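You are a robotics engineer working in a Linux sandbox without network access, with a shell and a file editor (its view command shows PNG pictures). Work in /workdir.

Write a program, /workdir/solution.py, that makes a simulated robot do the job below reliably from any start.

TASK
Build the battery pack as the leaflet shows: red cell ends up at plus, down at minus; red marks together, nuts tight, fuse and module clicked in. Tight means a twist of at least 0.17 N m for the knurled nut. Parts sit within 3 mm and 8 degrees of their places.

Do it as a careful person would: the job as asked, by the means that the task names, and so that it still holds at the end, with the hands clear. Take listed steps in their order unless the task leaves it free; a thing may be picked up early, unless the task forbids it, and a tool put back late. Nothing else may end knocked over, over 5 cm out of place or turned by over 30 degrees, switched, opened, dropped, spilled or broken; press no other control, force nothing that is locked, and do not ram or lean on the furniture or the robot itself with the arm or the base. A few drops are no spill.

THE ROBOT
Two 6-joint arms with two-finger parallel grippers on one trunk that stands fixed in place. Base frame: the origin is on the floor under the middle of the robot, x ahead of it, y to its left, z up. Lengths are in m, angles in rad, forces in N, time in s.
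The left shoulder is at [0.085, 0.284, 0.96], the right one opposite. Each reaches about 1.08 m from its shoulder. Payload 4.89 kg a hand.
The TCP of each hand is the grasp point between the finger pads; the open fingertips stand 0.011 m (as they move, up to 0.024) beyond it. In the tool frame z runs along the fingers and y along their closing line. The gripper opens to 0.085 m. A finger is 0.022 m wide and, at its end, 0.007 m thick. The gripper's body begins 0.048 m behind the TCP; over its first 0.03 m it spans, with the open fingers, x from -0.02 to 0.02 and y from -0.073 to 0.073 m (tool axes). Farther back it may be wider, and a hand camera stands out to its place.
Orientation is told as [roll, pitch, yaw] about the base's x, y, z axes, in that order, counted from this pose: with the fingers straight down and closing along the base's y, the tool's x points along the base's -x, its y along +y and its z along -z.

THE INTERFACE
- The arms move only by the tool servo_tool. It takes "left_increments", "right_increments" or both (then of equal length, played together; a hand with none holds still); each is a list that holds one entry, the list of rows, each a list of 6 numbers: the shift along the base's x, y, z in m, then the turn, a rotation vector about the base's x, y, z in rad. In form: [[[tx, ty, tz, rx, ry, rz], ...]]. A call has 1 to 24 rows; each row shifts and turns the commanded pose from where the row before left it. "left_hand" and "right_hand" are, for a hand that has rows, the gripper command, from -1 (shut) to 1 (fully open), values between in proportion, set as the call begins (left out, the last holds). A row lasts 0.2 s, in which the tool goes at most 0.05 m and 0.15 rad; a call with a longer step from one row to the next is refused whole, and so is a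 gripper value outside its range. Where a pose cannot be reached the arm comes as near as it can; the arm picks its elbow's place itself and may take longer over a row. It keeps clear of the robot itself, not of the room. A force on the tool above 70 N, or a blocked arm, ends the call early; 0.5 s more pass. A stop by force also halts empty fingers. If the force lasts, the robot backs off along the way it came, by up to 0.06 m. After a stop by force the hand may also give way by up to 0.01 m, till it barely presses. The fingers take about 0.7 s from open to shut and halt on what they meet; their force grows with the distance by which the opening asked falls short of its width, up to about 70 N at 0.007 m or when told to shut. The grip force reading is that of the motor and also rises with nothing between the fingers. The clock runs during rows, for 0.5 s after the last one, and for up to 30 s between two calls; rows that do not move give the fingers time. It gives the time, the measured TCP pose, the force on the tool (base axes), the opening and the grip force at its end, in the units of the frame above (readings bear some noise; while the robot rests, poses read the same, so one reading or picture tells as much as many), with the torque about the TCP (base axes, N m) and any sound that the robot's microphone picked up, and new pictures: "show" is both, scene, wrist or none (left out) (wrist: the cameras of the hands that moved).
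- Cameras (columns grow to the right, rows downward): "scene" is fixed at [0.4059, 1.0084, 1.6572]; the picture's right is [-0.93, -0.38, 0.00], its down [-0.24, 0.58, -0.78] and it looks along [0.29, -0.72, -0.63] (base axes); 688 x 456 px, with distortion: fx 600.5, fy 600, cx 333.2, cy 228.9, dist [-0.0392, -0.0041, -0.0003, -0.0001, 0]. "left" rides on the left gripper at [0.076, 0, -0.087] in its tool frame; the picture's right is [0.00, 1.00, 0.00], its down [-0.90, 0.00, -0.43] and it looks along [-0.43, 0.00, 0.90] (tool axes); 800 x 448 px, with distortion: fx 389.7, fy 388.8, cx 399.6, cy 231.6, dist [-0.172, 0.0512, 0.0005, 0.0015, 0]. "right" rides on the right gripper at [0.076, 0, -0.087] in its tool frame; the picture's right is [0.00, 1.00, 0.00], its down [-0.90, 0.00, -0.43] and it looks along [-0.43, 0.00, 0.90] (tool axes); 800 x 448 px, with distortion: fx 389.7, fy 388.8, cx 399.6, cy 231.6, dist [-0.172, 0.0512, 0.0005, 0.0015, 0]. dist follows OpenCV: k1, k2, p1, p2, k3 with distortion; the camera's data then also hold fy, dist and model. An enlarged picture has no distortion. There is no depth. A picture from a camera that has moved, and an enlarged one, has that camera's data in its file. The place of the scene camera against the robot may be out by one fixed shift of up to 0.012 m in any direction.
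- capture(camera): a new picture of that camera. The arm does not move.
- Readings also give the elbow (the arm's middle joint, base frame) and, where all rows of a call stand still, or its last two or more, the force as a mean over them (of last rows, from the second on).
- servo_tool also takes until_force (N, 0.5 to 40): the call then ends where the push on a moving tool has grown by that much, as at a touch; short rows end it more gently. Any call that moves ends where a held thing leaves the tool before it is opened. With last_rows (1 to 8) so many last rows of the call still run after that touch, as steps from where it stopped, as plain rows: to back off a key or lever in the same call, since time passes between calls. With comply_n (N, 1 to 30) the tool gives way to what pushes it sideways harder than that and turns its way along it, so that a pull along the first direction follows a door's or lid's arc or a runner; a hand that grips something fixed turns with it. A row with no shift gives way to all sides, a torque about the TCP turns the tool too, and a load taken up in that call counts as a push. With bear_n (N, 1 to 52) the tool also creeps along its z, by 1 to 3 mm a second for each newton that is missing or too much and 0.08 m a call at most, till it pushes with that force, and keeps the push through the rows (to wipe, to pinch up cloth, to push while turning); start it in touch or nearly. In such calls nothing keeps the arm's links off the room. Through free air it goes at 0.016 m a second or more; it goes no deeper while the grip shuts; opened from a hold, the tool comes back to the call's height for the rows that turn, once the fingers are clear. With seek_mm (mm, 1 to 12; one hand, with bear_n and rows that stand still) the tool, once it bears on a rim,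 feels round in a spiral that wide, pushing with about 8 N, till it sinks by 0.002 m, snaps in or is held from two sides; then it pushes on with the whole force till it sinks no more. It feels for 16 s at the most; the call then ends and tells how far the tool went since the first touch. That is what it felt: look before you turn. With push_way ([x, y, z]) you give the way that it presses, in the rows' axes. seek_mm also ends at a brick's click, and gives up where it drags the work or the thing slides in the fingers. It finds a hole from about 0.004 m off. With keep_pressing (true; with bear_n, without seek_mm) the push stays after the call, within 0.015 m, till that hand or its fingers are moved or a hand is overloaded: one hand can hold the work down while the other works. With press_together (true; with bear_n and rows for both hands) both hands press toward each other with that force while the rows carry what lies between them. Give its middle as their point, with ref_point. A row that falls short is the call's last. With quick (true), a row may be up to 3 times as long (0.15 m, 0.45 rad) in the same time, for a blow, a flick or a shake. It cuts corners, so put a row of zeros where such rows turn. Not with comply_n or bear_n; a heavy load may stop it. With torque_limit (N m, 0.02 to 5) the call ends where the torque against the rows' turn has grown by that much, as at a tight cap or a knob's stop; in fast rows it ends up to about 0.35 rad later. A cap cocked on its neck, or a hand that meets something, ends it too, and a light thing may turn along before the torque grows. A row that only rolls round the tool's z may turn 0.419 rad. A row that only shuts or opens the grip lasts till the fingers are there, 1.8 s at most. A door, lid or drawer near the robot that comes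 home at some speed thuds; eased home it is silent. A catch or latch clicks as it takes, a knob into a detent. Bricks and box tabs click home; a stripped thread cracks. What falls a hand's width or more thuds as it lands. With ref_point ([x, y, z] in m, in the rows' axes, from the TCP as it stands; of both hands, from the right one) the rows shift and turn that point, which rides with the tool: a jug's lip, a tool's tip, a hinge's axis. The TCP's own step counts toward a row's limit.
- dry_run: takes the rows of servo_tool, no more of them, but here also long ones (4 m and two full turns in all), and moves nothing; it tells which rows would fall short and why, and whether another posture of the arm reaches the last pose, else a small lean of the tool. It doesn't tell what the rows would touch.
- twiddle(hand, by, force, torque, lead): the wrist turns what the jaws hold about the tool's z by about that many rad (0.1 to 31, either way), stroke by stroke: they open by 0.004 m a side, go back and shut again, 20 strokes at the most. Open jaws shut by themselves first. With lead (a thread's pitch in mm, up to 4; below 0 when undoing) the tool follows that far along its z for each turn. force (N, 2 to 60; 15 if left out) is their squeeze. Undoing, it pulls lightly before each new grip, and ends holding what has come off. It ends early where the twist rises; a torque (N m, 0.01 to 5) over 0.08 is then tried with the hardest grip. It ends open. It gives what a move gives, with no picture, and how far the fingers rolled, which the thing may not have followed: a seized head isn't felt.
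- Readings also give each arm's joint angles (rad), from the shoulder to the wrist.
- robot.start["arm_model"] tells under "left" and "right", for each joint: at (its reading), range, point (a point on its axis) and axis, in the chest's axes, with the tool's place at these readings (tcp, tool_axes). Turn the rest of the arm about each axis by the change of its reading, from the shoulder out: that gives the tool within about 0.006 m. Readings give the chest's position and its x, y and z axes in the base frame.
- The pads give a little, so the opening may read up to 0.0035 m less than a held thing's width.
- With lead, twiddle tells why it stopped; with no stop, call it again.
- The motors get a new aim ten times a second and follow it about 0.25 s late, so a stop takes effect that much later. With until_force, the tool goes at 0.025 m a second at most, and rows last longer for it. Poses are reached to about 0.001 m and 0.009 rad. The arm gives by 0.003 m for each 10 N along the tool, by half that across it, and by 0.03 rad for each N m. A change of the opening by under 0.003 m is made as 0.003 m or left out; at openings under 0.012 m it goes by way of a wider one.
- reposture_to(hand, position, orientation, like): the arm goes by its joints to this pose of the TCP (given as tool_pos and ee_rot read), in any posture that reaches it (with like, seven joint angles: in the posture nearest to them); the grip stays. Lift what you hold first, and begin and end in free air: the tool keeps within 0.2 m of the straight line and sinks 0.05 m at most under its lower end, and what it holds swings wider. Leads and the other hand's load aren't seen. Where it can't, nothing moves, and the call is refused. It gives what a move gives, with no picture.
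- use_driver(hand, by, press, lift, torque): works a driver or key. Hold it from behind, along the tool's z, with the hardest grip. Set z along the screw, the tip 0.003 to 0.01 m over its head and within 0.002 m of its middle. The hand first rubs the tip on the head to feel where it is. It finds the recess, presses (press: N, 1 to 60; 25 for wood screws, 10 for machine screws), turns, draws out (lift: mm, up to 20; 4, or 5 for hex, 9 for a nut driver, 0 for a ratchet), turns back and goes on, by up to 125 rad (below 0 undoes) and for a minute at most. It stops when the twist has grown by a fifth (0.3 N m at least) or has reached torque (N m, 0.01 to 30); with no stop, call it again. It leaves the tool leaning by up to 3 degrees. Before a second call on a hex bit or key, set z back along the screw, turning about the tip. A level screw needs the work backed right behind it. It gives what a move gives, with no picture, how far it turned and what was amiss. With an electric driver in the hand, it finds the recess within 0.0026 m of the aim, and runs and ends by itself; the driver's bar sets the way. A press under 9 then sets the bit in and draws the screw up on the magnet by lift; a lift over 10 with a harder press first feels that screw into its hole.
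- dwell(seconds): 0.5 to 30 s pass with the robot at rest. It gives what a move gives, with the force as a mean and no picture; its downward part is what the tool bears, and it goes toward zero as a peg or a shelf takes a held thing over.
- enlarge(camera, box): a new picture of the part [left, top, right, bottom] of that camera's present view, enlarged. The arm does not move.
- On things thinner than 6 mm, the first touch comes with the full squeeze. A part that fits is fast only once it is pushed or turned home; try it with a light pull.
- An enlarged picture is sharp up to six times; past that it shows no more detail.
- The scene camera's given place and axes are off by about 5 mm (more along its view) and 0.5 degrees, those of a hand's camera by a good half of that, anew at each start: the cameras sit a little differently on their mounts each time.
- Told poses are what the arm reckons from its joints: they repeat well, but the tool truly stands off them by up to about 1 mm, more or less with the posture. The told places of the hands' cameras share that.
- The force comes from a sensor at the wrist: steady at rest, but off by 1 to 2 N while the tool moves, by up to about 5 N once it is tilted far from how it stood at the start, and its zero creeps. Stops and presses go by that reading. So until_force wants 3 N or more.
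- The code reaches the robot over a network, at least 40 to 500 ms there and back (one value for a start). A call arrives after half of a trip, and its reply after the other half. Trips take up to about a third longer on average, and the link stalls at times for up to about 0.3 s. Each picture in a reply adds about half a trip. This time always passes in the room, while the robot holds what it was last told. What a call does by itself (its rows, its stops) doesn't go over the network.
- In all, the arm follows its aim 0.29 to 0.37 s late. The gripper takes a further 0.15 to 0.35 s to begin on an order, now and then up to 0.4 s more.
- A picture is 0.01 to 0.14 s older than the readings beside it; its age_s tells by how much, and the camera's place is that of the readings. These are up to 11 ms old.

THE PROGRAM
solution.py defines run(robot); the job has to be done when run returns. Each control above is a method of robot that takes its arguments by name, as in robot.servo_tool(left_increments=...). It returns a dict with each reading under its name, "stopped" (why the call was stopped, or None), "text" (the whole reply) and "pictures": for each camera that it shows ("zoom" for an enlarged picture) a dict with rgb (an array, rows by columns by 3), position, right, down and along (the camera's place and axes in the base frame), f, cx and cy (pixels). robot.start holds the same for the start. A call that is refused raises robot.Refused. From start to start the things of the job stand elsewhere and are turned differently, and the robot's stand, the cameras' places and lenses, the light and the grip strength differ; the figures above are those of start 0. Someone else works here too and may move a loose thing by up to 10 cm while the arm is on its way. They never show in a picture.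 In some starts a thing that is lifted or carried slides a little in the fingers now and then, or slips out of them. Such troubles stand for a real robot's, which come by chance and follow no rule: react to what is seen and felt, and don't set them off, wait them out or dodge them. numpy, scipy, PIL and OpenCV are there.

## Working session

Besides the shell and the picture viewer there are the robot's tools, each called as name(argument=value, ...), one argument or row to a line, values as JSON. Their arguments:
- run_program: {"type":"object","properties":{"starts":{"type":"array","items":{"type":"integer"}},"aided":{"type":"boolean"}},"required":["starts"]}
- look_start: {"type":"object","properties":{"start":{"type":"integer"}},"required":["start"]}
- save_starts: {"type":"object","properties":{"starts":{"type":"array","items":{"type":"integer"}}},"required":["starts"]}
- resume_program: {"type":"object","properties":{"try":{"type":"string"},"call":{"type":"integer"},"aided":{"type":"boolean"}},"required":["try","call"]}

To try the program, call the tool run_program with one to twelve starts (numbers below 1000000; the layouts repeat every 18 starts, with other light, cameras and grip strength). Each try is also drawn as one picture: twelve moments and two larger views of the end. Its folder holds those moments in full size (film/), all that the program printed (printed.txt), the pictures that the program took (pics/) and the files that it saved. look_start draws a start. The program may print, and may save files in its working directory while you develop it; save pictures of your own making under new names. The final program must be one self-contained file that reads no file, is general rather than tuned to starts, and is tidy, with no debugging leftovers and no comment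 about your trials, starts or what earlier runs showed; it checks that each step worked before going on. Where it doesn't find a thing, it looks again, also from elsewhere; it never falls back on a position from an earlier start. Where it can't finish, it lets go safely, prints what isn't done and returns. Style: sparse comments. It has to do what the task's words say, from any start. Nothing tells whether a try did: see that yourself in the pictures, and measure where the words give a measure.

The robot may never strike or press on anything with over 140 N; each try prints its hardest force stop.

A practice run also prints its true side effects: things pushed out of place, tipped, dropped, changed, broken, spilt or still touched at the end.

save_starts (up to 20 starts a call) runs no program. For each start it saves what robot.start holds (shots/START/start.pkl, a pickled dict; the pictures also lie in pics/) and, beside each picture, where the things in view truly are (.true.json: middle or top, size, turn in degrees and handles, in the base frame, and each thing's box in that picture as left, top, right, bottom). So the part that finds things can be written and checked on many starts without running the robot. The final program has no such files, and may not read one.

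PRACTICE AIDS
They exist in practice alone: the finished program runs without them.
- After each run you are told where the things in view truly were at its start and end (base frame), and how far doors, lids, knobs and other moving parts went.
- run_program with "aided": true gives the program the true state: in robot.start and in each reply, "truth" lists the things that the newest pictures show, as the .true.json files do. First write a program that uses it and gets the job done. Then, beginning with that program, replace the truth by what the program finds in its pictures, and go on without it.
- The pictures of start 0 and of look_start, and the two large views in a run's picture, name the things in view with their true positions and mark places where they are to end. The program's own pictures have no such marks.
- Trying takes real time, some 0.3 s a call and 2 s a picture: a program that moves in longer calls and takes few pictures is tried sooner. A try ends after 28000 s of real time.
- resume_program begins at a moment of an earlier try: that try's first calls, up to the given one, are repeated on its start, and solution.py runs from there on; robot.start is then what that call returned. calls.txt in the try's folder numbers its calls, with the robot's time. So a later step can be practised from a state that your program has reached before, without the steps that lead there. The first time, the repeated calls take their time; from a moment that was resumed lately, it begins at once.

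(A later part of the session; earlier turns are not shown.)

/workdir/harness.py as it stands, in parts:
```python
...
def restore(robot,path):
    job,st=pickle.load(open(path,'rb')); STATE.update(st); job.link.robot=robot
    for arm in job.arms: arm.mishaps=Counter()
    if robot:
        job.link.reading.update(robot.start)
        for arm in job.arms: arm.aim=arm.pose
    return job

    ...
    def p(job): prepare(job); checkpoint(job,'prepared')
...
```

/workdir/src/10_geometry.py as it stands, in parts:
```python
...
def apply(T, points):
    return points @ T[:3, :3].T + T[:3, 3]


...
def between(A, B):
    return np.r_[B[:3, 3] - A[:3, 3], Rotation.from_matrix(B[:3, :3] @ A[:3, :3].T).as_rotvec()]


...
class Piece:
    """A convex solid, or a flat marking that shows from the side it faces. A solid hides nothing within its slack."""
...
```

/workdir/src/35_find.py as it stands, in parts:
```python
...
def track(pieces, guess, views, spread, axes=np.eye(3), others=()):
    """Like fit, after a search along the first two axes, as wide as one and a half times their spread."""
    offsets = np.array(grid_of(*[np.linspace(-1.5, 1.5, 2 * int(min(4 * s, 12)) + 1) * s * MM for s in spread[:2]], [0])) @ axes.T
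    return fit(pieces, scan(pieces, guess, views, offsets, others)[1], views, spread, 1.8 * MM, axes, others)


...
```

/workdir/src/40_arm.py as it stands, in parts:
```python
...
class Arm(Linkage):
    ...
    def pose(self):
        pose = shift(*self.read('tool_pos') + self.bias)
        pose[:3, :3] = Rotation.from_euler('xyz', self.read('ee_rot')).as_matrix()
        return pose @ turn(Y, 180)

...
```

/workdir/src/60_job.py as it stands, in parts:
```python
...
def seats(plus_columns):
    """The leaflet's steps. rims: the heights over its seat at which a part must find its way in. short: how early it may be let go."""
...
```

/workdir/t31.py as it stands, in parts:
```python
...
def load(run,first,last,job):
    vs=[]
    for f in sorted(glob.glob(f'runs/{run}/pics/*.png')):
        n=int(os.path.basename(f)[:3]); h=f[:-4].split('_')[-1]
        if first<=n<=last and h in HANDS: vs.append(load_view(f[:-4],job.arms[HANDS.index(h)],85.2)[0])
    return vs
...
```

```bash
cd /workdir && cat src/30_vision.py src/35_find.py
```

```text
# ---------------------------------------------------------------- pictures and model fitting

CONTRAST = {name: np.array(weights, np.float32) for name, weights in {
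    'light': (.33, .33, .33), 'dark': (-.33, -.33, -.33), 'red': (.8, -.6, -.2), 'green': (-.7, 1, -.3),
    'blue': (-.9, 0, .9), 'yellow': (.4, .4, -.8), 'orange': (.8, -.2, -.6), 'purple': (.3, -.9, .6)}.items()}


class View:
    def __init__(self, picture, correction=np.eye(4), blockers=()):
        self.rgb = np.ascontiguousarray(picture['rgb'])
        self.told = frame(picture['position'], picture['right'], picture['along'])
        self.pose = self.told @ correction
        self.focal = np.array([picture['f'], picture.get('fy', picture['f'])])
        self.middle = np.array([picture['cx'], picture['cy']])
        self.dist = np.array(picture.get('dist', np.zeros(5)), float)
        self.size = np.array(self.rgb.shape[1::-1])
        self.blockers = list(blockers)
        self.smooth = cv2.GaussianBlur(self.rgb.astype(np.float32), (0, 0), 0.8)
        self.maps = {}

    @property
    def eye(self):
        return self.pose[:3, 3]

    def project(self, points, pose=None):
        local = apply(inverse(self.pose if pose is None else pose), points)
        depth = np.maximum(local[..., 2], 1e-3)
        x, y = local[..., 0] / depth, local[..., 1] / depth
        k1, k2, p1, p2, k3 = self.dist
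        r2 = np.minimum(x * x + y * y, 4.0)
        gain = 1 + r2 * (k1 + r2 * (k2 + r2 * k3))
        return self.middle + self.focal * np.stack([x * gain + 2 * p1 * x * y + p2 * (r2 + 2 * x * x),
                                                    y * gain + 2 * p2 * x * y + p1 * (r2 + 2 * y * y)], -1)

    def ray(self, pixel):
        wanted = (np.asarray(pixel, float) - self.middle) / self.focal
        xy = wanted
        for _ in range(12):
            r2 = xy @ xy
            xy = wanted / (1 + r2 * (self.dist[0] + r2 * self.dist[1]))
        return unit(self.pose[:3, :3] @ np.r_[xy, 1])

    def on_level(self, pixel, z):
        ray = self.ray(pixel)
        return self.eye + ray * (z - self.eye[2]) / min(ray[2], -1e-3)

    def inside(self, pixels, border=2):
        return ((pixels >= border) & (pixels <= self.size - 1 - border)).all(-1)

    def pixel_size(self, point):
        return max((point - self.eye) @ self.pose[:3, 2], 1e-3) / self.focal[0]

    def shows(self, points, others=()):
        seen = self.inside(self.project(points))
        for pieces, pose in [*self.blockers, *others]:
            back = inverse(pose)
            seen &= ~hidden(pieces, apply(back, self.eye), apply(back, points))
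        return seen


def sample(image, pixels):
    flat = pixels.reshape(-1, 2).astype(np.float32)
    count = len(flat)
    flat = np.resize(flat, (-(-count // 512), 512, 2))
    values = cv2.remap(image, flat, None, cv2.INTER_LINEAR, borderMode=cv2.BORDER_REPLICATE)
    return values.reshape(-1, *image.shape[2:])[:count].reshape(*pixels.shape[:-1], *image.shape[2:])


def hidden(pieces, eye, points):
    out = np.zeros(len(points), bool)
    rays = points - eye
    rays /= np.linalg.norm(rays, axis=1, keepdims=True)
    for piece in pieces:
        if piece.planes is not None:
            to = piece.centre - eye
            near = ~out & (to @ to - (rays @ to) ** 2 < piece.radius ** 2)
            if near.any():
                out[near] = piece.hides(eye, points[near])
    return out


def outline(pieces, pose, view, others=()):
    """Visible contour points of a model in its own frame, with image normals and the piece of each."""
    eye = apply(inverse(pose), view.eye)
    scale = view.pixel_size(pose[:3, 3])
    found = []
    for index, piece in enumerate(pieces):
        if piece.colour is None or piece.facing is not None and unit(eye - piece.centre) @ piece.facing < 0.2:
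            continue
        pixels = view.project(apply(pose, piece.points))
        ring = cv2.convexHull(pixels.astype(np.float32), returnPoints=False)[:, 0]
        after = np.roll(ring, -1)
        edges = pixels[after] - pixels[ring]
        lengths = np.linalg.norm(edges, axis=1) + 1e-9
        ends = np.cumsum(lengths)
        count = int(np.clip(ends[-1] * scale / (2 * MM), 12, 70))
        at = (np.arange(count) + 0.5) * ends[-1] / count
        k = np.searchsorted(ends, at)
        share = (1 - (ends[k] - at) / lengths[k])[:, None]
        points = piece.points[ring[k]] * (1 - share) + piece.points[after[k]] * share
        normals = np.c_[edges[k, 1], -edges[k, 0]] / lengths[k, None]
        normals *= np.sign(((pixels[ring[k]] - pixels.mean(0)) * normals).sum(1, keepdims=True))
        found.append(np.c_[points, normals, np.full(count, index)])
    if not found:
        return np.zeros((0, 3)), np.zeros((0, 2)), np.zeros(0, int)
    found = np.vstack(found)
    found = found[view.shows(apply(pose, found[:, :3]), [(pieces, pose), *others])]
    return found[:, :3], found[:, 3:5], found[:, 5].astype(int)


def match(pieces, pose, view, reach, others=()):
    """Looks across the model's contours for the picture's edges, up to reach (m) away."""
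    points, normals, index = outline(pieces, pose, view, others)
    if not len(points):
        return points, normals, np.zeros((0, 2)), np.zeros(0), index
    pixels = view.project(apply(pose, points))
    span = max(reach / view.pixel_size(pose[:3, 3]), 2.0)
    step = max(0.5, span / 14)
    steps = np.arange(-int(span / step) - 2, int(span / step) + 3) * step
    along = normals[:, ::-1] * [1, -1]
    lines = pixels[:, None] + normals[:, None] * steps[:, None]
    profile = sum(sample(view.smooth, lines + side * along[:, None]) for side in (-1.5, 0, 1.5)) / 3
    fall = (profile[:, :-2] - profile[:, 2:]) / (2 * step) ** 0.5
    strength = np.linalg.norm(fall, axis=2) / 1.7
    for i in np.unique(index):
        if pieces[i].colour in CONTRAST:
            mine = index == i
            strength[mine] = np.sqrt(np.maximum(fall[mine] @ CONTRAST[pieces[i].colour], 0) * strength[mine])
    inner = strength[:, 1:-1]
    peak = (inner >= strength[:, :-2]) & (inner >= strength[:, 2:])
    best = (peak * np.sqrt(inner) * np.exp(-0.7 * (steps[2:-2] / span) ** 2)).argmax(1) + 1
    rows = np.arange(len(best))
    before, top, after = (strength[rows, best + k] for k in (-1, 0, 1))
    offset = steps[best + 1] + step * np.clip((before - after) / np.minimum(2 * (before - 2 * top + after), -1e-6), -.5, .5)
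    weight = np.clip((top - 1.5) / 4, 0, 1) * peak[rows, best - 1]
    return points, normals, pixels + normals * offset[:, None], weight, index


def misses(pose, view, found, camera=None):
    points, normals, edges = found[:3]
    return ((view.project(apply(pose, points), camera) - edges) * normals).sum(1) * view.pixel_size(pose[:3, 3])


def improved(errors, weight, state, softs, noise):
    """One robust Gauss-Newton step. The state is in units of its own doubt."""
    error, ones = errors(state), np.eye(len(state))
    slope = np.stack([(errors(state + 1e-3 * e) - error) / 1e-3 for e in ones], 1)
    change = 0 * state
    for soft in softs:
        w = weight / (1 + ((error + slope @ change) / soft) ** 2) ** 2 / (noise + soft) ** 2
        change = -np.linalg.solve(slope.T * w @ slope + ones, slope.T * w @ error + state)
    return state + change


def fit(pieces, guess, views, spread, reach=4 * MM, axes=np.eye(3), others=()):
    """Refines a pose on the pictures' edges. spread: its doubt along and about the axes (mm, degrees).

    Gives the pose and the share of the contour that the pictures bear out."""
    basis = np.kron(np.eye(2), axes) * np.r_[np.array(spread[:3]) * MM, np.radians(spread[3:])]
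    state = np.zeros(6)
    fine = max((0.3 if len(views) == 1 else 0.5) * MM, 0.8 * np.mean([view.pixel_size(guess[:3, 3]) for view in views]))
    for width in np.geomspace(max(reach, 2 * fine), 2 * fine, 5):
        pose = nudge(guess, basis @ state)
        found = [match(pieces, pose, view, width, others) for view in views]
        weight = np.concatenate([f[3] for f in found])
        if weight.sum() < 6:
            return guess, 0.0

        def errors(s):
            moved = nudge(guess, basis @ s)
            return np.concatenate([misses(moved, view, f) for view, f in zip(views, found)])

        state = improved(errors, weight, state, np.geomspace(0.6 * width, max(0.15 * width, fine / 2), 6), 4 * fine)
    return nudge(guess, basis @ state), float(np.mean(weight * (np.abs(errors(state)) < fine * 1.3)))


# ---------------------------------------------------------------- finding things

HUES = {'red': (-2, 13, 0.42), 'orange': (24, 13, 0.5), 'yellow': (50, 11, 0.55), 'green': (135, 36, 0.26),
        'blue': (222, 16, 0.55), 'purple': (268, 26, 0.27)}


def ramp(values, middle, width):
    return np.clip((values - middle) / width + 0.5, 0, 1)


def colour_map(view, colour):
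    if colour not in view.maps:
        if colour == 'any colour':
            result = np.max([colour_map(view, hue) for hue in HUES], 0)
        elif colour == 'cell':
            result = cv2.morphologyEx(np.maximum(colour_map(view, 'green'), colour_map(view, 'red')), cv2.MORPH_CLOSE, np.ones((7, 7)))
        else:
            hue, saturation, value = cv2.split(cv2.cvtColor(view.smooth / 255, cv2.COLOR_RGB2HSV))
            if colour in HUES:
                middle, half, least = HUES[colour]
                result = ramp(-np.abs((hue - middle + 180) % 360 - 180), -half, 6) * ramp(saturation, least, 0.14) * ramp(value, 0.14, 0.08)
            elif colour == 'dark':
                result = ramp(-value, -0.45, 0.15) * ramp(-saturation * value, -0.13, 0.06)
            else:
                result = ramp(value, 0.5, 0.25) * ramp(-saturation, -0.16 if colour == 'pale' else -0.25, 0.1)
            result = np.rint(255 * result).astype(np.uint8)
        view.maps[colour] = result
    return view.maps[colour]


def colour_at(view, colour, pixels):
    if colour.startswith('not '):
        return 1 - colour_at(view, colour[4:], pixels)
    return sample(colour_map(view, colour), pixels) / 255


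def uncovered(view, things, margin=3):
    """1 where the picture shows none of these things, nor the fingers."""
    free = np.ones(view.rgb.shape[:2], np.uint8)
    for pieces, pose in [*view.blockers, *things]:
        for piece in pieces:
            points = apply(pose, piece.points)
            points = points[(points - view.eye) @ view.pose[:3, 2] > 0.01]
            if piece.planes is not None and len(points) > 2:
                cv2.fillConvexPoly(free, cv2.convexHull(np.clip(view.project(points), -4000, 4000).astype(np.int32)), 0)
    return cv2.erode(free, np.ones((2 * margin + 1,) * 2, np.uint8))


def level_at(pack, point):
    x, y, _ = np.moveaxis(apply(inverse(pack), point) / MM, -1, 0)
    on_board = (x > BOARD[0][0]) & (x < BOARD[0][1]) & (y > BOARD[1][0]) & (y < BOARD[1][1])
    return pack[2, 3] + np.where(on_board, MAT, TABLE) * MM


class Survey:
    """Pictures of a stretch of the bench, laid over each other on a level grid."""

    def __init__(self, views, ground, step, known=()):
        self.views, self.ground, self.step = views, ground, step
        self.across = unit(ground[1, 0] - ground[0, 0]), unit(ground[0, 1] - ground[0, 0])
        self.free = [uncovered(view, known) for view in views]
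        self.layers = {}

    @classmethod
    def over(cls, views, pack, xs, ys, step, known=()):
        x, y = np.meshgrid(np.arange(*xs, step), np.arange(*ys, step), indexing='ij')
        ground = apply(pack, np.stack([x, y, 0 * x], -1))
        ground[..., 2] = level_at(pack, ground)
        return cls(views, ground, step, known)

    def sights(self, height):
        """For each picture the spots that it shows at this height, their pixels and their weights."""
        if height not in self.layers:
            points = self.ground + Z * height
            self.layers[height] = []
            for view, free in zip(self.views, self.free):
                pixels = view.project(points).astype(np.float32)
                shown = view.inside(pixels) & (sample(free, pixels) > 0)
                to = points[shown] - view.eye
                self.layers[height].append((view, shown, pixels[shown], ((to[:, 2] ** 2 / (to ** 2).sum(1)) ** 2).astype(np.float32)))
        return self.layers[height]

    def blend(self, height, read, least_weight):
        total, weights = np.zeros((2, *self.ground.shape[:2]), np.float32)
        for view, shown, pixels, weight in self.sights(height):
            if len(pixels):
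                total[shown] += read(view, pixels) * weight
                weights[shown] += weight
        return total / (weights + least_weight)

    def layer(self, colour, height):
        height = round(height / (4 * MM)) * 4 * MM
        if (colour, height) not in self.layers:
            self.layers[colour, height] = self.blend(height, lambda view, pixels: colour_at(view, colour, pixels), 0.02)
        return self.layers[colour, height]

    def proposals(self, part, count):
        """The likeliest poses of a coloured part, the best for each spot and way of lying."""
        found = []
        for lie in part.rests:
            upright = abs(lie[2, 2]) > 0.9
            first = apply(lie, part.probes[0][1])
            spots = np.argwhere(ndimage.maximum_filter(self.layer(part.probes[0][0], first[:, 2].mean()) > 0.4,
                                                       2 * int(np.hypot(*first.T[:2]).min() / self.step) + 5))
            if not len(spots):
                continue
            yaws = [0] if part.round and upright else range(0, 360, 6 if part.radius > 0.05 else 12)
            scores = np.ones((len(yaws), len(spots)))
            for row, yaw in zip(scores, yaws):
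                for colour, points in part.probes:
                    total = 0
                    for point in apply(turn(Z, yaw) @ lie, points):
                        at = np.clip(spots + np.rint([point @ way / self.step for way in self.across]).astype(int), 0, np.array(self.ground.shape[:2]) - 1)
                        total = total + self.layer(colour, point[2])[at[:, 0], at[:, 1]]
                    row *= 0.1 + 0.9 * total / len(points)
            best = scores.max(0) ** (2 / len(part.probes))
            for _ in range(count):
                k = best.argmax()
                if best[k] < 0.3:
                    break
                found.append((best[k], shift(*self.ground[tuple(spots[k])]) @ turn(Z, yaws[scores[:, k].argmax()]) @ lie))
                best[np.linalg.norm(spots - spots[k], axis=1) * self.step < max(0.5 * part.radius, 0.016)] = 0
        return sorted(found, key=lambda entry: -entry[0])

    def oddities(self, count):
        """Spots with sharp, curved edges that no known thing accounts for, in each picture that shows them."""
        energy = {}
        for view, free in zip(self.views, self.free):
            picture = np.log(view.smooth + 60)
            sharp = picture - cv2.GaussianBlur(picture, (0, 0), 3)
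            du, dv = (np.clip(cv2.Sobel(sharp, -1, *order) / 8, -0.04, 0.04) * free[..., None] for order in ((1, 0), (0, 1)))
            width = 5 * MM / view.pixel_size(view.on_level(view.middle, self.ground[0, 0, 2]))
            uu, uv, vv = (cv2.GaussianBlur((a * b).mean(2), (0, 0), width) for a, b in ((du, du), (du, dv), (dv, dv)))
            energy[view] = np.maximum((uu + vv) / 2 - np.hypot((uu - vv) / 2, uv), 0) ** 0.25
        odd = np.max([self.blend(height * MM, lambda view, pixels: sample(energy[view], pixels), 0.1) for height in (8, 20)], 0)
        odd = ndimage.gaussian_filter(100 * odd ** 2, 3 * MM / self.step)
        peaks = np.argwhere((odd == ndimage.maximum_filter(odd, int(20 * MM / self.step))) & (odd > 0.1))
        peaks = sorted(peaks, key=lambda at: -odd[tuple(at)])[:count]
        return [(odd[tuple(at)], self.ground[tuple(at)]) for at in peaks]


def best_views(views, point, count, others=()):
    near = point + np.array([[0, 0, 0], [8, 8, 0], [8, -8, 0], [-8, 8, 0], [-8, -8, 0]]) * MM
    worth = [view.shows(near, others).mean() ** 2 * unit(view.eye - point)[2] / view.pixel_size(point) for view in views]
    return [views[k] for k in np.argsort(worth)[::-1][:count] if worth[k] > 0.3 * max(worth) > 0]


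def coloured(part, pose, views, others=()):
    """The share of the part's coloured contour that has the right colour on its inner side."""
    shares = {}
    for view in views:
        points, normals, index = outline(part.pieces, pose, view, others)
        for i in np.unique(index):
            if part.pieces[i].colour in HUES:
                pixels = view.project(apply(pose, points[index == i])) - normals[index == i] * 2 * MM / view.pixel_size(pose[:3, 3])
                shares.setdefault(part.pieces[i].colour, []).extend(colour_at(view, part.pieces[i].colour, pixels))
    return np.mean([np.mean(values) for values in shares.values()]) if shares else 0.0


def nearby(things, point, reach=0.16):
    return [(pieces, pose) for pieces, pose in things if np.linalg.norm(pose[:3, 3] - point) < reach or pieces is FITTINGS.pieces]


def likeness(part, pose, quality, views, others):
    return np.sqrt(quality * coloured(part, pose, views, others)) if part.probes else quality


def search(part, guess, views, rises, others):
    """The best fit near a guess that may be off by a centimetre, by some turn and by these heights: (likeness, pose)."""
    spread = 3, 3, 3 if len(views) > 1 else 1, 3, 3, 5
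    offsets = np.array(grid_of(np.arange(-9, 9.1), np.arange(-9, 9.1), rises)) * MM
    yaws = [0] if part.round and abs(guess[2, 2]) > 0.99 else np.arange(-4, 5) * (0.025 if part.radius > 0.05 else 0.06)
    scanned = [scan(part.pieces, nudge(guess, np.r_[np.zeros(5), yaw]), views, offsets, others) for yaw in yaws]
    fits = [fit(part.pieces, start, views, spread, reach * MM, others=others)
            for start, reach in ((guess, 4.5), (max(scanned, key=lambda entry: entry[0])[1], 2.5))]
    fits += [fit(part.pieces, pose @ other, views, spread, 2 * MM, others=others) for pose, _ in fits for other in part.lookalikes]
    shown = np.array([sum(len(outline(part.pieces, pose, view, others)[0]) for view in views) + 1 for pose, _ in fits])
    return max(((likeness(part, pose, quality * share, views, others), pose) for (pose, quality), share in zip(fits, shown / shown.max())),
               key=lambda entry: entry[0])


def tipped(part, worth, pose, views, others):
    """Improves a middling find by tipping it, for a part that leans on something: (likeness, pose)."""
    offsets = np.array(grid_of(np.arange(-9, 9.1), np.arange(-9, 9.1), (-4, 0, 4, 8))) * MM
    while 0.3 < worth < 0.65:
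        guesses = [scan(part.pieces, nudge(pose, np.r_[0, 0, 0, 0.16 * np.cos(way), 0.16 * np.sin(way), 0]), views, offsets, others)
                   for way in np.arange(8) * np.pi / 4]
        fits = [fit(part.pieces, guess, views, (3, 3, 3, 5, 5, 5), 3 * MM, others=others)
                for _, guess in sorted(guesses, key=lambda entry: -entry[0])[:3]]
        better, leaning = max(((likeness(part, *entry, views, others), entry[0]) for entry in fits), key=lambda entry: entry[0])
        if better < worth + 0.05:
            break
        worth, pose = better, leaning
    return worth, pose


def is_known(part, pose, known):
    return any(pieces is part.pieces and distance(pose, other) < 0.014 for pieces, other in known)


def recognise(part, survey, count, known=()):
    """Up to count poses of a coloured part that the pictures bear out, besides the known ones."""
    tried = []
    for _, guess in survey.proposals(part, count + 3 + sum(pieces is part.pieces for pieces, _ in known)):
        if is_known(part, guess, known) or any(worth > 0.6 and overlap(part, guess, part, pose) for worth, pose in tried):
            continue
        others = nearby(known, guess[:3, 3])
        views = best_views(survey.views, guess[:3, 3], 3, others)
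        if views:
            worth, pose = tipped(part, *search(part, guess, views, (-10, -5, 0, 5, 10), others), views, others)
            if max(view.shows(apply(pose, part.cloud[::5]), others).mean() for view in views) > 0.5:
                tried.append((worth, pose))
    kept = []
    for worth, pose in sorted(tried, key=lambda entry: -entry[0]):
        if worth > 0.45 and not is_known(part, pose, known) and not any(overlap(part, pose, part, other) for _, other in kept):
            kept.append((worth, pose))
    return kept[:count]


def overlap(part, pose, other, other_pose, depth=1.2 * MM):
    if distance(pose, other_pose) > part.radius + other.radius:
        return False
    points = apply(inverse(other_pose) @ pose, np.vstack([part.cloud, part.cloud * 0.5]))
    return distance(pose, other_pose) < 0.012 or any(piece.planes is not None and piece.gap(points).min() < -depth for piece in other.pieces)


def edge_field(view, point):
    """For each pixel the cosine and sine of twice its edge's direction; zero where there is no edge."""
    width = max(round(0.7 * MM / view.pixel_size(point)), 1)
    if width not in view.maps:
        picture = cv2.GaussianBlur(view.smooth, (0, 0), 0.8 * np.sqrt(width ** 2 - 0.99))
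        du, dv = (cv2.Sobel(picture, -1, *order) * width / 8 for order in ((1, 0), (0, 1)))
        uu, uv, vv = ((a * b).mean(2) for a, b in ((du, du), (du, dv), (dv, dv)))
        usual = cv2.blur(uu + vv, (6 * width + 1,) * 2)
        view.maps[width] = np.dstack([uu - vv, 2 * uv]) / (0.5 * (uu + vv) + usual + 8)[..., None]
    return view.maps[width]


def scan(pieces, guess, views, offsets, others=()):
    """The offset of the guess at which its contours lie best on the pictures' edges: (score, pose)."""
    scores, count = np.zeros(len(offsets)), 20
    for view in views:
        points, normals, _ = outline(pieces, guess, view, others)
        if len(points):
            moves = view.project(guess[:3, 3] + offsets) - view.project(guess[:3, 3])
            field = sample(edge_field(view, guess[:3, 3]), view.project(apply(guess, points)) + moves[:, None])
            scores += field[..., 0] @ (normals[:, 0] ** 2 - normals[:, 1] ** 2) + field[..., 1] @ (2 * normals[:, 0] * normals[:, 1])
            count += len(points)
    return scores.max() / count, shift(*offsets[scores.argmax()]) @ guess


def colourless(part, pose, views):
    points = apply(pose, part.cloud)
    return 1 - np.mean([colour_at(view, 'any colour', view.project(points)).mean() for view in views])


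def identify(ground, views, others=(), parts=PLAIN):
    """Which of the plain round parts lies at this spot, and how: (quality, part, pose)."""
    tried = [(0.0, NUT, shift(*ground))]
    for part in parts if views else ():
        for lie in part.rests:
            tilt = angle(lie[:3, 2], Z)
            yaws = [0] if tilt < 1 else range(90, 270, 15) if tilt > 89 else range(0, 360, 30)
            across = np.arange(-1, 1.01, 0.125) * max(10 * MM, 1.1 * lie[2, 3] if tilt < 89 else part.radius)
            offsets = np.array(grid_of(across, across, np.array((-2, 1, 4) if tilt > 89 else (0, 2) if tilt < 1 else (-7, -3, 1, 5)) * MM))
            scanned = [scan(part.pieces, shift(*ground) @ turn(Z, yaw) @ lie, views, offsets, others) for yaw in yaws]
            for _, guess in sorted(scanned, key=lambda entry: -entry[0])[:2]:
                pose, quality = fit(part.pieces, guess, views, (3, 3, 3, 10, 10, 10), 2.5 * MM, others=others)
                edges = max(scan(part.pieces, pose, views, np.zeros((1, 3)), others)[0], 0)
                tried.append((np.sqrt(quality * edges) * min(1.4 * colourless(part, pose, views), 1), part, pose))
    return max(tried, key=lambda entry: entry[0])


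def track(pieces, guess, views, spread, axes=np.eye(3), others=()):
    """Like fit, after a search along the first two axes, as wide as one and a half times their spread."""
    offsets = np.array(grid_of(*[np.linspace(-1.5, 1.5, 2 * int(min(4 * s, 12)) + 1) * s * MM for s in spread[:2]], [0])) @ axes.T
    return fit(pieces, scan(pieces, guess, views, offsets, others)[1], views, spread, 1.8 * MM, axes, others)


def in_fingers(part, tool, grasp, view, others=()):
    """The pose of a held part, which may have slid or swung between the pads, and the quality of that fit."""
    axes, spread = tool[:3, :3], (1.5, 0.6, 1.5, 1.5, 2, 1)
    tries = [track(part.pieces, tool @ turn(X, cant) @ grasp, [view], (0.8, *spread[1:]), axes, others) for cant in (0, -1.5, 1.5)]
    steady, quality = max(tries, key=lambda entry: entry[1] - 3 * np.linalg.norm(between(tool @ grasp, entry[0])[3:]))
    offsets = np.array(grid_of(np.arange(-10, 10.1, 0.4), (-0.4, 0, 0.4), [0])) * MM @ axes.T
    guesses = [scan(part.pieces, tool @ shift(z=slid * MM) @ turn(Y, tilt) @ inverse(tool) @ steady, [view], offsets, others)
               for slid in np.arange(-3, 10, 1.5) for tilt in (-25, -18, -12, -8, -4.5, -2, 0, 2, 4.5, 8, 12, 18, 25)]
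    fits = [fit(part.pieces, guess, [view], spread, 1.5 * MM, axes, others) for _, guess in sorted(guesses, key=lambda entry: -entry[0])[:8]]
    slid = max(fits, key=lambda entry: entry[1] - 8 * distance(entry[0], steady))
    return slid if slid[1] > quality + 0.12 else (steady, quality)


def calibrate(views, pack, opening):
    """The camera's offset from its told place, from pictures of the holder and the fingers: (offset, holder pose, quality)."""
    prior = np.r_[np.full(3, 3 * MM), np.full(3, 0.006), np.full(3, 0.02), 0.0002, 0.0002, 0.05, np.tile([0.0005] * 3 + [0.002] * 3, len(views))]
    strips, tools = finger_strips(opening), [view.blockers[0][1] for view in views]
    views, bare = ([copy.copy(view) for view in views] for _ in range(2))
    for view in bare:
        view.blockers = []

    def unpack(s):
        steps = (s * prior).reshape(-1, 6)
        pose = nudge(pack, steps[1])
        return nudge(np.eye(4), steps[0]), pose, [nudge(pose, step) for step in steps[2:]]

    state = np.zeros(len(prior))
    holders = [fit(HOLDER.pieces, pack, [view], (6, 6, 4, 0.5, 0.5, 3), 8 * MM)[0] for view in views]
    for reach in (1.5 * MM, 1.0 * MM, 0.8 * MM):
        found = [match(HOLDER.pieces, pose, view, reach) for pose, view in zip(holders, views)]
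        for tool, view in zip(tools, bare) if state.any() else ():
            found.append(match(strips, fit(strips, tool, [view], (2, 2, 2, 0.5, 0.5, 0.5), 2.5 * MM)[0], view, 0.8 * MM))

        def errors(s):
            offset, _, poses = unpack(s)
            return np.concatenate([misses(pose, view, f, view.told @ offset) for pose, view, f in zip(poses + tools, views * 2, found)])

        state = improved(errors, np.concatenate([f[3] for f in found]), state, np.geomspace(12 * MM, 0.4 * MM, 10), 0.3 * MM)
        offset, pose, holders = unpack(state)
        for view in views + bare:
            view.pose = view.told @ offset
    return offset, pose, float(np.mean(np.abs(errors(state)) < 0.5 * MM))


def plus_marks(pack, views):
    """The two columns of pockets whose mark has a cross bar."""
    def bar(y):
        points = apply(pack, np.array([(-5, y, 0), (5, y, 0)]) * MM)
        values = [sample(view.smooth, view.project(points)).mean(1)[view.shows(points, [(HOLDER.pieces, pack)])] for view in views]
        return np.median(np.concatenate(values))

    return sorted(COLUMNS, key=bar)[2:]
```

```bash
cd /workdir && python3 sf.py -s700 runs/027_start43/fits/0392_0_locate_pack_holder.pkl runs/027_start43/fits/0368_0_locate_pack_holder.pkl; for r in 027_start37 027_start38 027_start48 027_start57 024_start29 024_start31 024_start32 024_start34 024_start35 024_start24 024_start18; do echo $r; awk '/CHECKPOINT spacer/{f=1} /CHECKPOINT guard at x -40/{f=0} f' runs/$r/notes.txt 2>/dev/null | grep -E "pack|sunk|TROUBLE" | sed -E 's/ +/ /g' | cut -c1-70 | awk '{printf "%s | ", $3" "$4" "$5" "$6" "$7" "$8}'; echo; done
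```

```text
0392_0_locate_pack_holder.pkl 0.61 [ 0.16    0.0206 -0.0001 -0.0008 -0.0007  0.1867]
0368_0_locate_pack_holder.pkl 0.42 [ 0.5035 -0.0024 -0.0013 -0.0002  0.0004  0.3095]
027_start37
pack 0.50 [ 0.7 -0.4 0. | pack 0.45 [ 0.5 -0.7 0. | sunk 13.60 [-0.2 0.5 14.4 -1.2 | pack 0.32 [ 0.8 -1.1 0. | pack 0.53 [-0.3 -0.5 0. 0. | pack 0.42 [-0.4 -1.1 -0. 0. | sunk 13.60 [ 0.4 -0.6 13.2 | pack 0.36 [-0.2 -1.2 -0. 0. | pack 0.35 [-0.1 -0. -0. -0. | 
027_start38
pack 0.43 [ 0.6 -1. -0. | pack 0.50 [ 0.9 -1.1 -0. | sunk 13.60 [ 0.5 0.1 13.7 | pack 0.77 [ 0.7 -1.2 -0. | pack 0.79 [ 0.7 0.2 -0. | pack 0.33 [-0.2 -1.1 0. 0. | pack 0.33 [-0.6 -1.1 -0. 0. | sunk 13.60 [ 0.7 -0.2 13.9 | pack 0.32 [ 0.8 -1. -0. | 
027_start48
pack 0.48 [ 0.6 -1. 0. | pack 0.41 [ 0.5 -1.1 -0. | sunk 13.60 [ 0.1 -0.3 13.2 | pack 0.42 [ 0.7 -1.2 0. | pack 0.38 [-0.4 -1.2 0. 0. | pack 0.31 [-0.1 -1. -0. 0. | sunk 13.60 [-0.3 -0.4 13.6 -0.9 | pack 0.36 [-0.2 -0.6 0. 0. | 
027_start57
pack 0.44 [ 0.4 -0.5 0. | pack 0.32 [ 0.6 -0.5 -0. | sunk 12.60 [-0.1 0.5 12.5 -2.4 | pack 0.19 [ 0.7 0.4 0. | pack 0.35 [-0.4 0. 0. -0. | pack 0.16 [-0.6 1.8 0. -0. | sunk 12.60 [-0.1 -0.3 12.5 -0.7 | pack 0.16 [-0. -0. -0. 0. | 
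024_start29
pack 0.49 [ 0.7 -0.9 0. | pack 0.41 [ 0.6 -0.8 -0. | sunk 13.60 [-0.2 -0.1 13.6 -3.1 | pack 0.41 [ 0.6 -0.9 0. | pack 0.61 [ 1.5 -1. 0. | pack 0.27 [ 0.9 -0.4 -0. | sunk 13.60 [ 0.1 0.8 14.1 | pack 0.23 [ 0.8 -0.7 -0. | pack 0.46 [-0.5 0.3 -0. -0. | 
024_start31
pack 0.79 [ 0.5 1.8 0. | pack 0.31 [ 0.7 0.9 0. | sunk 12.60 [ 0.1 0.1 13.5 | pack 0.28 [ 0.9 0.9 0. | pack 0.56 [ 0.5 -0.2 -0. | TROUBLE putting in the guard at | pack 0.41 [ 0.5 1.8 0. | pack 0.22 [ 0. 1.3 0. | sunk 12.60 [ 0.3 0.7 12.2 | pack 0.21 [-0.7 1.4 0. 0. | 
024_start32
pack 0.47 [-1.3 0.1 0. 0. | pack 0.45 [-0. 0.1 0. 0. | sunk 12.60 [-0.1 0.3 13. -3.6 | pack 0.40 [-0.3 0.1 0. 0. | TROUBLE putting in the guard at | pack 0.34 [-0.3 0.9 0. -0. | pack 0.34 [-0.4 0.1 0. -0. | sunk 13.60 [-0.3 0.3 13.8 1.8 | pack 0.28 [-0.1 0. 0. -0. | 
024_start34
pack 0.92 [ 0.4 -0.9 0. | pack 0.64 [ 0.4 -0.4 0. | sunk 12.60 [ 0.2 0.3 22.2 | pack 0.20 [ 1.4 -0.4 0. | pack 0.66 [-0.2 0.9 0. 0. | pack 0.58 [-0.3 0.5 0. 0. | TROUBLE putting in the guard at | pack 0.59 [-0.3 0.4 0. 0. | pack 0.71 [-0.7 1. 0. 0. | TROUBLE putting in the guard at | pack 0.47 [-0.1 0.5 0. -0. | pack 0.24 [-0.5 0.9 0. -0. | sunk 13.60 [ 0.4 0.2 13.9 | pack 0.41 [ 0.9 1.8 0. | pack 0.32 [-0.2 0.4 0. -0. | pack 0.53 [ 0. -0.1 -0. | 
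024_start35

024_start24

024_start18
```

View /workdir/pics/a.png

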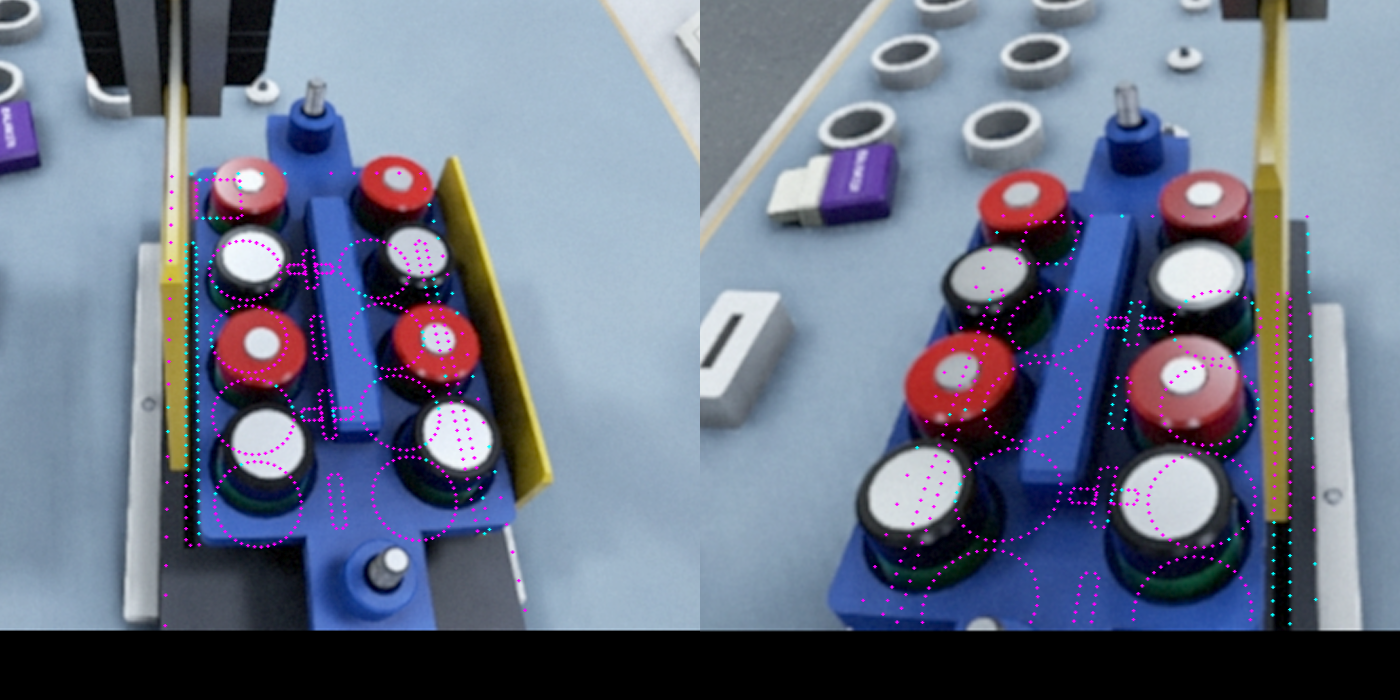

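```bash
cd /workdir && cat > t42.py <<'E'
from lab import *
np.set_printoptions(precision=1,suppress=True,linewidth=200,floatmode='fixed',sign=' ')
def moved(pieces,pose):
    return [Piece(apply(pose,p.points)/MM,p.colour,None if p.facing is None else pose[:3,:3]@p.facing,p.slack/MM) for p in pieces]
for run in sys.argv[1:]:
    cks=sorted(int(f.split('ck')[-1][:-4]) for f in glob.glob(f'runs/{run}/ck*.pkl'))
    if len(cks)<12: continue
    print(run)
    for f in sorted(glob.glob(f'runs/{run}/fits/*locate_pack_holder.pkl')):
        n=int(os.path.basename(f)[:4]); k=sum(c<n for c in cks)
        if k<11: continue
        job=restore(None,f'runs/{run}/ck{cks[k-1]}.pkl')
        name,pieces,guess,views,spread,ar,kw,(pose,q)=pickle.load(open(f,'rb'))
        held=[o for o in ar[2]][:1]
        allp=list(HOLDER.pieces)+[p for part,T in job.built if part is not GUARD for p in moved(part.pieces,T)]
        oth=held+[(part.pieces,job.pack@T) for part,T in job.built if part is GUARD]
        t=time.time()
        p2,q2=track(allp,job.pack,views,(1.2,1.2,.7,.1,.1,.3),others=oth)
        t=time.time()-t
        s=''
        if k>=12:
            T=seats([])[10].pose
            p3,q3=track(SPACER.pieces,job.pack@T,views,(1.2,1.2,.7,.1,.1,.3),others=held+[(part.pieces,job.pack@T) for part,T in job.built if part is not SPACER])
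            s=f'spacer {q3:.2f} {between(job.pack@T,p3)[:3]/MM}'
        print(n,len(job.built),f'holder {q:.2f}',between(job.pack,pose)[:3]/MM,f'all {q2:.2f}',between(job.pack,p2)[:3]/MM,s,f'{t:.1f}s')
E
python3 t42.py 027_start43 027_start37 027_start38 027_start48 027_start57 024_start34 024_start29 2>&1 | cut -c1-130
```

```text
027_start43
350 10 holder 0.88 [ 0.3  0.4  0.1] all 0.67 [ 0.0  0.7  0.0]  0.2s
354 10 holder 0.92 [ 0.2  0.4  0.2] all 0.66 [ 0.1  0.7 -0.0]  0.2s
360 10 holder 0.41 [ 0.6  0.4 -0.0] all 0.60 [ 0.1  0.7 -0.0]  0.2s
368 11 holder 0.42 [ 0.1  1.8 -0.0] all 0.63 [ 0.1  0.8  0.0] spacer 0.62 [ 0.0  1.1  0.1] 0.3s
372 11 holder 0.25 [ 0.3  0.5  0.0] all 0.49 [-0.1  1.1  0.2] spacer 0.37 [-0.3  1.6 -0.0] 0.2s
378 11 holder 0.14 [-0.0  0.9 -0.0] all 0.54 [ 0.0  0.7  0.1] spacer 0.52 [-0.2  0.7  0.0] 0.2s
392 12 holder 0.61 [ 1.5  0.9 -0.0] all 0.56 [ 0.4  0.5  0.1] spacer 0.52 [ 0.3  0.5  0.1] 0.2s
027_start37
308 10 holder 0.83 [-0.3 -0.7 -0.0] all 0.80 [-0.3 -0.6 -0.0]  0.2s
312 10 holder 0.65 [-0.3 -0.5 -0.0] all 0.63 [-0.4 -0.4 -0.0]  0.2s
318 10 holder 0.58 [-0.0 -0.7 -0.0] all 0.68 [-0.2 -0.3 -0.1]  0.2s
327 11 holder 0.50 [ 0.7 -0.4  0.0] all 0.64 [ 0.1 -0.2 -0.1] spacer 0.53 [ 0.1 -2.0 -0.0] 0.3s
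331 11 holder 0.45 [ 0.5 -0.7  0.0] all 0.61 [-0.1 -0.6 -0.1] spacer 0.61 [-0.1 -0.8  0.0] 0.3s
337 11 holder 0.32 [ 0.8 -1.1  0.0] all 0.62 [-0.0 -0.3 -0.2] spacer 0.61 [ 0.0 -0.3  0.0] 0.3s
351 12 holder 0.53 [-0.3 -0.5  0.0] all 0.65 [ 0.1 -0.3  0.1] spacer 0.63 [ 0.3 -0.1  0.0] 0.3s
355 12 holder 0.42 [-0.4 -1.1 -0.0] all 0.58 [-0.4 -0.5  0.1] spacer 0.54 [-0.0 -0.4  0.0] 0.3s
361 12 holder 0.36 [-0.2 -1.2 -0.0] all 0.59 [-0.2 -0.5  0.0] spacer 0.55 [ 0.1 -0.0 -0.0] 0.3s
363 12 holder 0.35 [-0.1 -0.0 -0.0] all 0.64 [-0.1 -0.5  0.0] spacer 0.59 [ 0.1 -0.3  0.0] 0.3s
377 13 holder 0.00 [-1.8 -1.8  0.0] all 0.00 [-1.8 -1.8  0.0] spacer 0.00 [-1.8 -1.8  0.0] 0.1s
381 13 holder 0.00 [-1.8 -1.8  0.0] all 0.00 [-1.8 -1.8  0.0] spacer 0.00 [-1.8 -1.8  0.0] 0.1s
387 13 holder 0.00 [-1.8 -1.8  0.0] all 0.00 [-1.8 -1.8  0.0] spacer 0.00 [-1.8 -1.8  0.0] 0.1s
027_start38
333 10 holder 0.70 [ 0.8 -1.0 -0.0] all 0.75 [ 0.8  0.2 -0.0]  0.2s
337 10 holder 0.57 [ 0.9 -1.1 -0.0] all 0.70 [ 0.9 -0.0 -0.0]  0.2s
343 10 holder 0.55 [ 0.7 -1.2 -0.0] all 0.72 [ 0.7  0.1 -0.1]  0.2s
358 11 holder 0.43 [ 0.6 -1.0 -0.0] all 0.66 [ 0.7  0.2  0.0] spacer 0.68 [ 0.8  0.4  0.0] 0.3s
362 11 holder 0.50 [ 0.9 -1.1 -0.0] all 0.64 [ 0.9  0.3 -0.1] spacer 0.64 [ 0.9  0.5 -0.0] 0.3s
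368 11 holder 0.77 [ 0.7 -1.2 -0.0] all 0.71 [ 0.7  0.2 -0.0] spacer 0.63 [ 0.7  0.4  0.0] 0.4s
370 11 holder 0.79 [ 0.7  0.2 -0.0] all 0.76 [ 0.7  0.1 -0.0] spacer 0.70 [ 0.7  0.3  0.0] 0.4s
385 12 holder 0.33 [-0.2 -1.1  0.0] all 0.62 [ 1.0  0.0 -0.1] spacer 0.59 [ 1.3  0.1  0.0] 0.3s
389 12 holder 0.33 [-0.6 -1.1 -0.0] all 0.57 [ 0.9  0.2 -0.2] spacer 0.53 [ 1.0 -1.6  0.0] 0.2s
395 12 holder 0.32 [ 0.8 -1.0 -0.0] all 0.61 [ 1.0  0.1 -0.1] spacer 0.61 [ 1.2  0.3  0.0] 0.3s
409 13 holder 0.00 [-1.8 -1.8  0.0] all 0.00 [-1.8 -1.8  0.0] spacer 0.00 [-1.8 -1.8  0.0] 0.1s
412 13 holder 0.00 [-1.8 -1.8  0.0] all 0.00 [-1.8 -1.8  0.0] spacer 0.00 [-1.8 -1.8  0.0] 0.1s
417 13 holder 0.74 [-1.4  1.2 -0.0] all 0.74 [-1.4  1.2 -0.0] spacer 0.00 [-1.8 -1.8  0.0] 0.2s
027_start48
309 10 holder 0.83 [ 0.3 -0.8  0.0] all 0.73 [ 0.2 -0.7  0.0]  0.2s
313 10 holder 0.80 [ 0.4 -0.9  0.0] all 0.69 [ 0.5 -1.2  0.0]  0.2s
319 10 holder 0.75 [ 0.2 -1.2 -0.0] all 0.57 [ 0.1 -0.8  0.0]  0.2s
328 11 holder 0.48 [ 0.6 -1.0  0.0] all 0.55 [ 0.1 -0.6  0.1] spacer 0.52 [ 0.1 -0.5  0.0] 0.2s
332 11 holder 0.41 [ 0.5 -1.1 -0.0] all 0.47 [ 0.2 -0.6  0.1] spacer 0.41 [ 0.2 -1.8  0.0] 0.2s
338 11 holder 0.42 [ 0.7 -1.2  0.0] all 0.47 [ 0.1 -0.6  0.1] spacer 0.52 [-0.1 -0.4  0.1] 0.3s
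352 12 holder 0.38 [-0.4 -1.2  0.0] all 0.51 [ 0.3 -0.5  0.0] spacer 0.51 [ 0.4 -0.5  0.0] 0.3s
356 12 holder 0.31 [-0.1 -1.0 -0.0] all 0.46 [ 0.3 -0.4  0.0] spacer 0.44 [ 0.5 -1.9  0.0] 0.3s
361 12 holder 0.36 [-0.2 -0.6  0.0] all 0.43 [ 0.6 -0.2  0.0] spacer 0.48 [ 1.1 -1.7  0.0] 0.3s
375 13 holder 0.00 [-1.8 -1.8  0.0] all 0.00 [-1.8 -1.8  0.0] spacer 0.00 [-1.8 -1.8  0.0] 0.1s
379 13 holder 0.00 [-1.8 -1.8  0.0] all 0.00 [-1.8 -1.8  0.0] spacer 0.00 [-1.8 -1.8  0.0] 0.1s
385 13 holder 1.00 [-1.8 -2.0  0.0] all 1.00 [-1.8 -2.0  0.0] spacer 0.00 [-1.8 -1.8  0.0] 0.2s
027_start57
308 10 holder 0.87 [ 0.1 -0.9 -0.0] all 0.72 [ 0.2 -1.3  0.0]  0.2s
312 10 holder 0.87 [ 0.3 -0.8 -0.0] all 0.63 [ 0.4 -1.3  0.0]  0.2s
318 10 holder 0.74 [ 0.3 -1.1 -0.0] all 0.72 [ 0.5 -1.1  0.2]  0.2s
326 11 holder 0.44 [ 0.4 -0.5  0.0] all 0.65 [ 0.8 -0.6  0.2] spacer 0.62 [ 0.8  0.3  0.1] 0.2s
330 11 holder 0.32 [ 0.6 -0.5 -0.0] all 0.50 [ 1.1 -0.5  0.2] spacer 0.46 [ 1.2  0.4  0.1] 0.3s
336 11 holder 0.19 [ 0.7  0.4  0.0] all 0.50 [ 1.0 -0.7  0.1] spacer 0.60 [ 0.1 -0.4  0.1] 0.2s
350 12 holder 0.35 [-0.4  0.0  0.0] all 0.57 [ 0.4 -0.5  0.0] spacer 0.52 [ 0.2 -0.2  0.0] 0.3s
354 12 holder 0.16 [-0.6  1.8  0.0] all 0.50 [ 0.3 -1.2  0.2] spacer 0.51 [ 0.3 -0.7  0.1] 0.3s
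360 12 holder 0.16 [-0.0 -0.0 -0.0] all 0.50 [ 0.4 -0.8  0.1] spacer 0.62 [ 0.9 -0.3  0.1] 0.3s
376 13 holder 0.00 [-1.8 -1.8  0.0] all 0.00 [-1.8 -1.8  0.0] spacer 0.00 [-1.8 -1.8  0.0] 0.1s
379 13 holder 0.94 [-1.8 -2.3  0.0] all 0.76 [-1.8 -2.3  0.0] spacer 0.00 [-1.8 -1.8  0.0] 0.3s
385 13 holder 1.00 [-1.8 -2.1  0.0] all 0.45 [-1.8 -2.1  0.0] spacer 0.00 [-1.8 -1.8  0.0] 0.2s
024_start34
298 10 holder 0.69 [ 0.8 -1.0  0.0] all 0.64 [ 0.7 -1.0  0.1]  0.2s
302 10 holder 0.80 [ 0.5 -0.6  0.1] all 0.63 [ 0.5 -0.6  0.1]  0.2s
308 10 holder 0.71 [ 0.6 -0.6  0.0] all 0.66 [ 0.5 -0.6  0.2]  0.3s
316 11 holder 0.92 [ 0.4 -0.9  0.0] all 0.69 [ 1.0 -0.9 -0.0] spacer 0.60 [ 1.0 -1.0 -0.0] 0.3s
320 11 holder 0.64 [ 0.4 -0.4  0.0] all 0.53 [ 0.5 -0.8  0.0] spacer 0.58 [ 0.3 -0.8  0.0] 0.3s
329 11 holder 0.20 [ 1.4 -0.4  0.0] all 0.49 [ 0.3 -0.3 -0.0] spacer 0.57 [-0.2 -0.3  0.1] 0.3s
334 11 holder 0.66 [-0.2  0.9  0.0] all 0.66 [-0.2  0.8  0.1] spacer 0.60 [-0.4  0.4  0.2] 0.3s
334 11 holder 0.58 [-0.3  0.5  0.0] all 0.64 [-0.2  0.4  0.1] spacer 0.71 [-0.4  0.1  0.1] 0.3s
338 11 holder 0.59 [-0.3  0.4  0.0] all 0.63 [-0.2  0.4  0.1] spacer 0.70 [-0.4  0.1  0.1] 0.3s
338 11 holder 0.71 [-0.7  1.0  0.0] all 0.66 [-0.7  1.0  0.1] spacer 0.63 [-0.9  0.9  0.1] 0.3s
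405 12 holder 0.47 [-0.1  0.5  0.0] all 0.55 [-0.1  0.1  0.1] spacer 0.55 [-0.3 -0.2  0.1] 0.2s
408 12 holder 0.24 [-0.5  0.9  0.0] all 0.48 [-0.5  0.1  0.2] spacer 0.48 [-0.8  0.0 -0.1] 0.2s
414 12 holder 0.41 [ 0.9  1.8  0.0] all 0.60 [-0.4  0.0  0.2] spacer 0.55 [-0.6  0.0  0.1] 0.3s
418 12 holder 0.32 [-0.2  0.4  0.0] all 0.56 [ 0.0  0.3  0.2] spacer 0.68 [ 0.3  0.4  0.0] 0.3s
418 12 holder 0.53 [ 0.0 -0.1 -0.0] all 0.58 [ 0.2  0.0  0.1] spacer 0.68 [ 0.4 -0.4  0.0] 0.3s
434 13 holder 0.92 [-0.2  1.8 -0.0] all 0.57 [-0.4  1.8 -0.0] spacer 0.67 [-0.4 -0.1  0.0] 0.3s
438 13 holder 0.92 [-0.3  1.8 -0.0] all 0.61 [-0.3  1.3 -0.0] spacer 0.21 [-0.8  0.8  0.0] 0.3s
444 13 holder 0.00 [-1.8 -1.8  0.0] all 0.00 [-1.8 -1.8  0.0] spacer 0.00 [-1.8 -1.8  0.0] 0.1s
024_start29
337 10 holder 0.72 [ 0.8 -1.1  0.0] all 0.72 [ 0.8 -0.3  0.0]  0.2s
340 10 holder 0.66 [ 0.5 -0.5  0.0] all 0.68 [ 0.5  0.1  0.0]  0.2s
346 10 holder 0.64 [ 0.4 -0.9 -0.0] all 0.64 [ 0.4  0.4 -0.0]  0.2s
355 11 holder 0.49 [ 0.7 -0.9  0.0] all 0.64 [ 0.4  0.2  0.0] spacer 0.65 [ 0.3  0.3  0.0] 0.2s
359 11 holder 0.41 [ 0.6 -0.8 -0.0] all 0.59 [ 0.4  0.1  0.1] spacer 0.57 [ 0.1 -1.4  0.0] 0.2s
364 11 holder 0.41 [ 0.6 -0.9  0.0] all 0.59 [ 0.3  0.1  0.1] spacer 0.60 [-0.0  0.2  0.0] 0.3s
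378 12 holder 0.61 [ 1.5 -1.0  0.0] all 0.61 [ 0.6  0.2 -0.0] spacer 0.58 [ 0.5  0.1  0.1] 0.3s
382 12 holder 0.27 [ 0.9 -0.4 -0.0] all 0.57 [ 0.4  0.6 -0.0] spacer 0.45 [ 0.4 -1.4  0.1] 0.3s
386 12 holder 0.23 [ 0.8 -0.7 -0.0] all 0.59 [ 0.5  0.3 -0.0] spacer 0.54 [ 0.4  0.4  0.0] 0.3s
390 12 holder 0.46 [-0.5  0.3 -0.0] all 0.62 [ 0.4  0.2  0.0] spacer 0.59 [ 0.5  0.3  0.1] 0.3s
404 13 holder 0.00 [-1.8 -1.8  0.0] all 0.00 [-1.8 -1.8  0.0] spacer 0.00 [-1.8 -1.8  0.0] 0.1s
408 13 holder 0.54 [-1.8 -2.2  0.0] all 0.54 [-1.8 -2.2  0.0] spacer 0.00 [-1.8 -1.8  0.0] 0.2s
412 13 holder 1.00 [-1.8 -1.6 -0.0] all 1.00 [-1.8 -1.6 -0.0] spacer 0.00 [-1.8 -1.8  0.0] 0.2s
```

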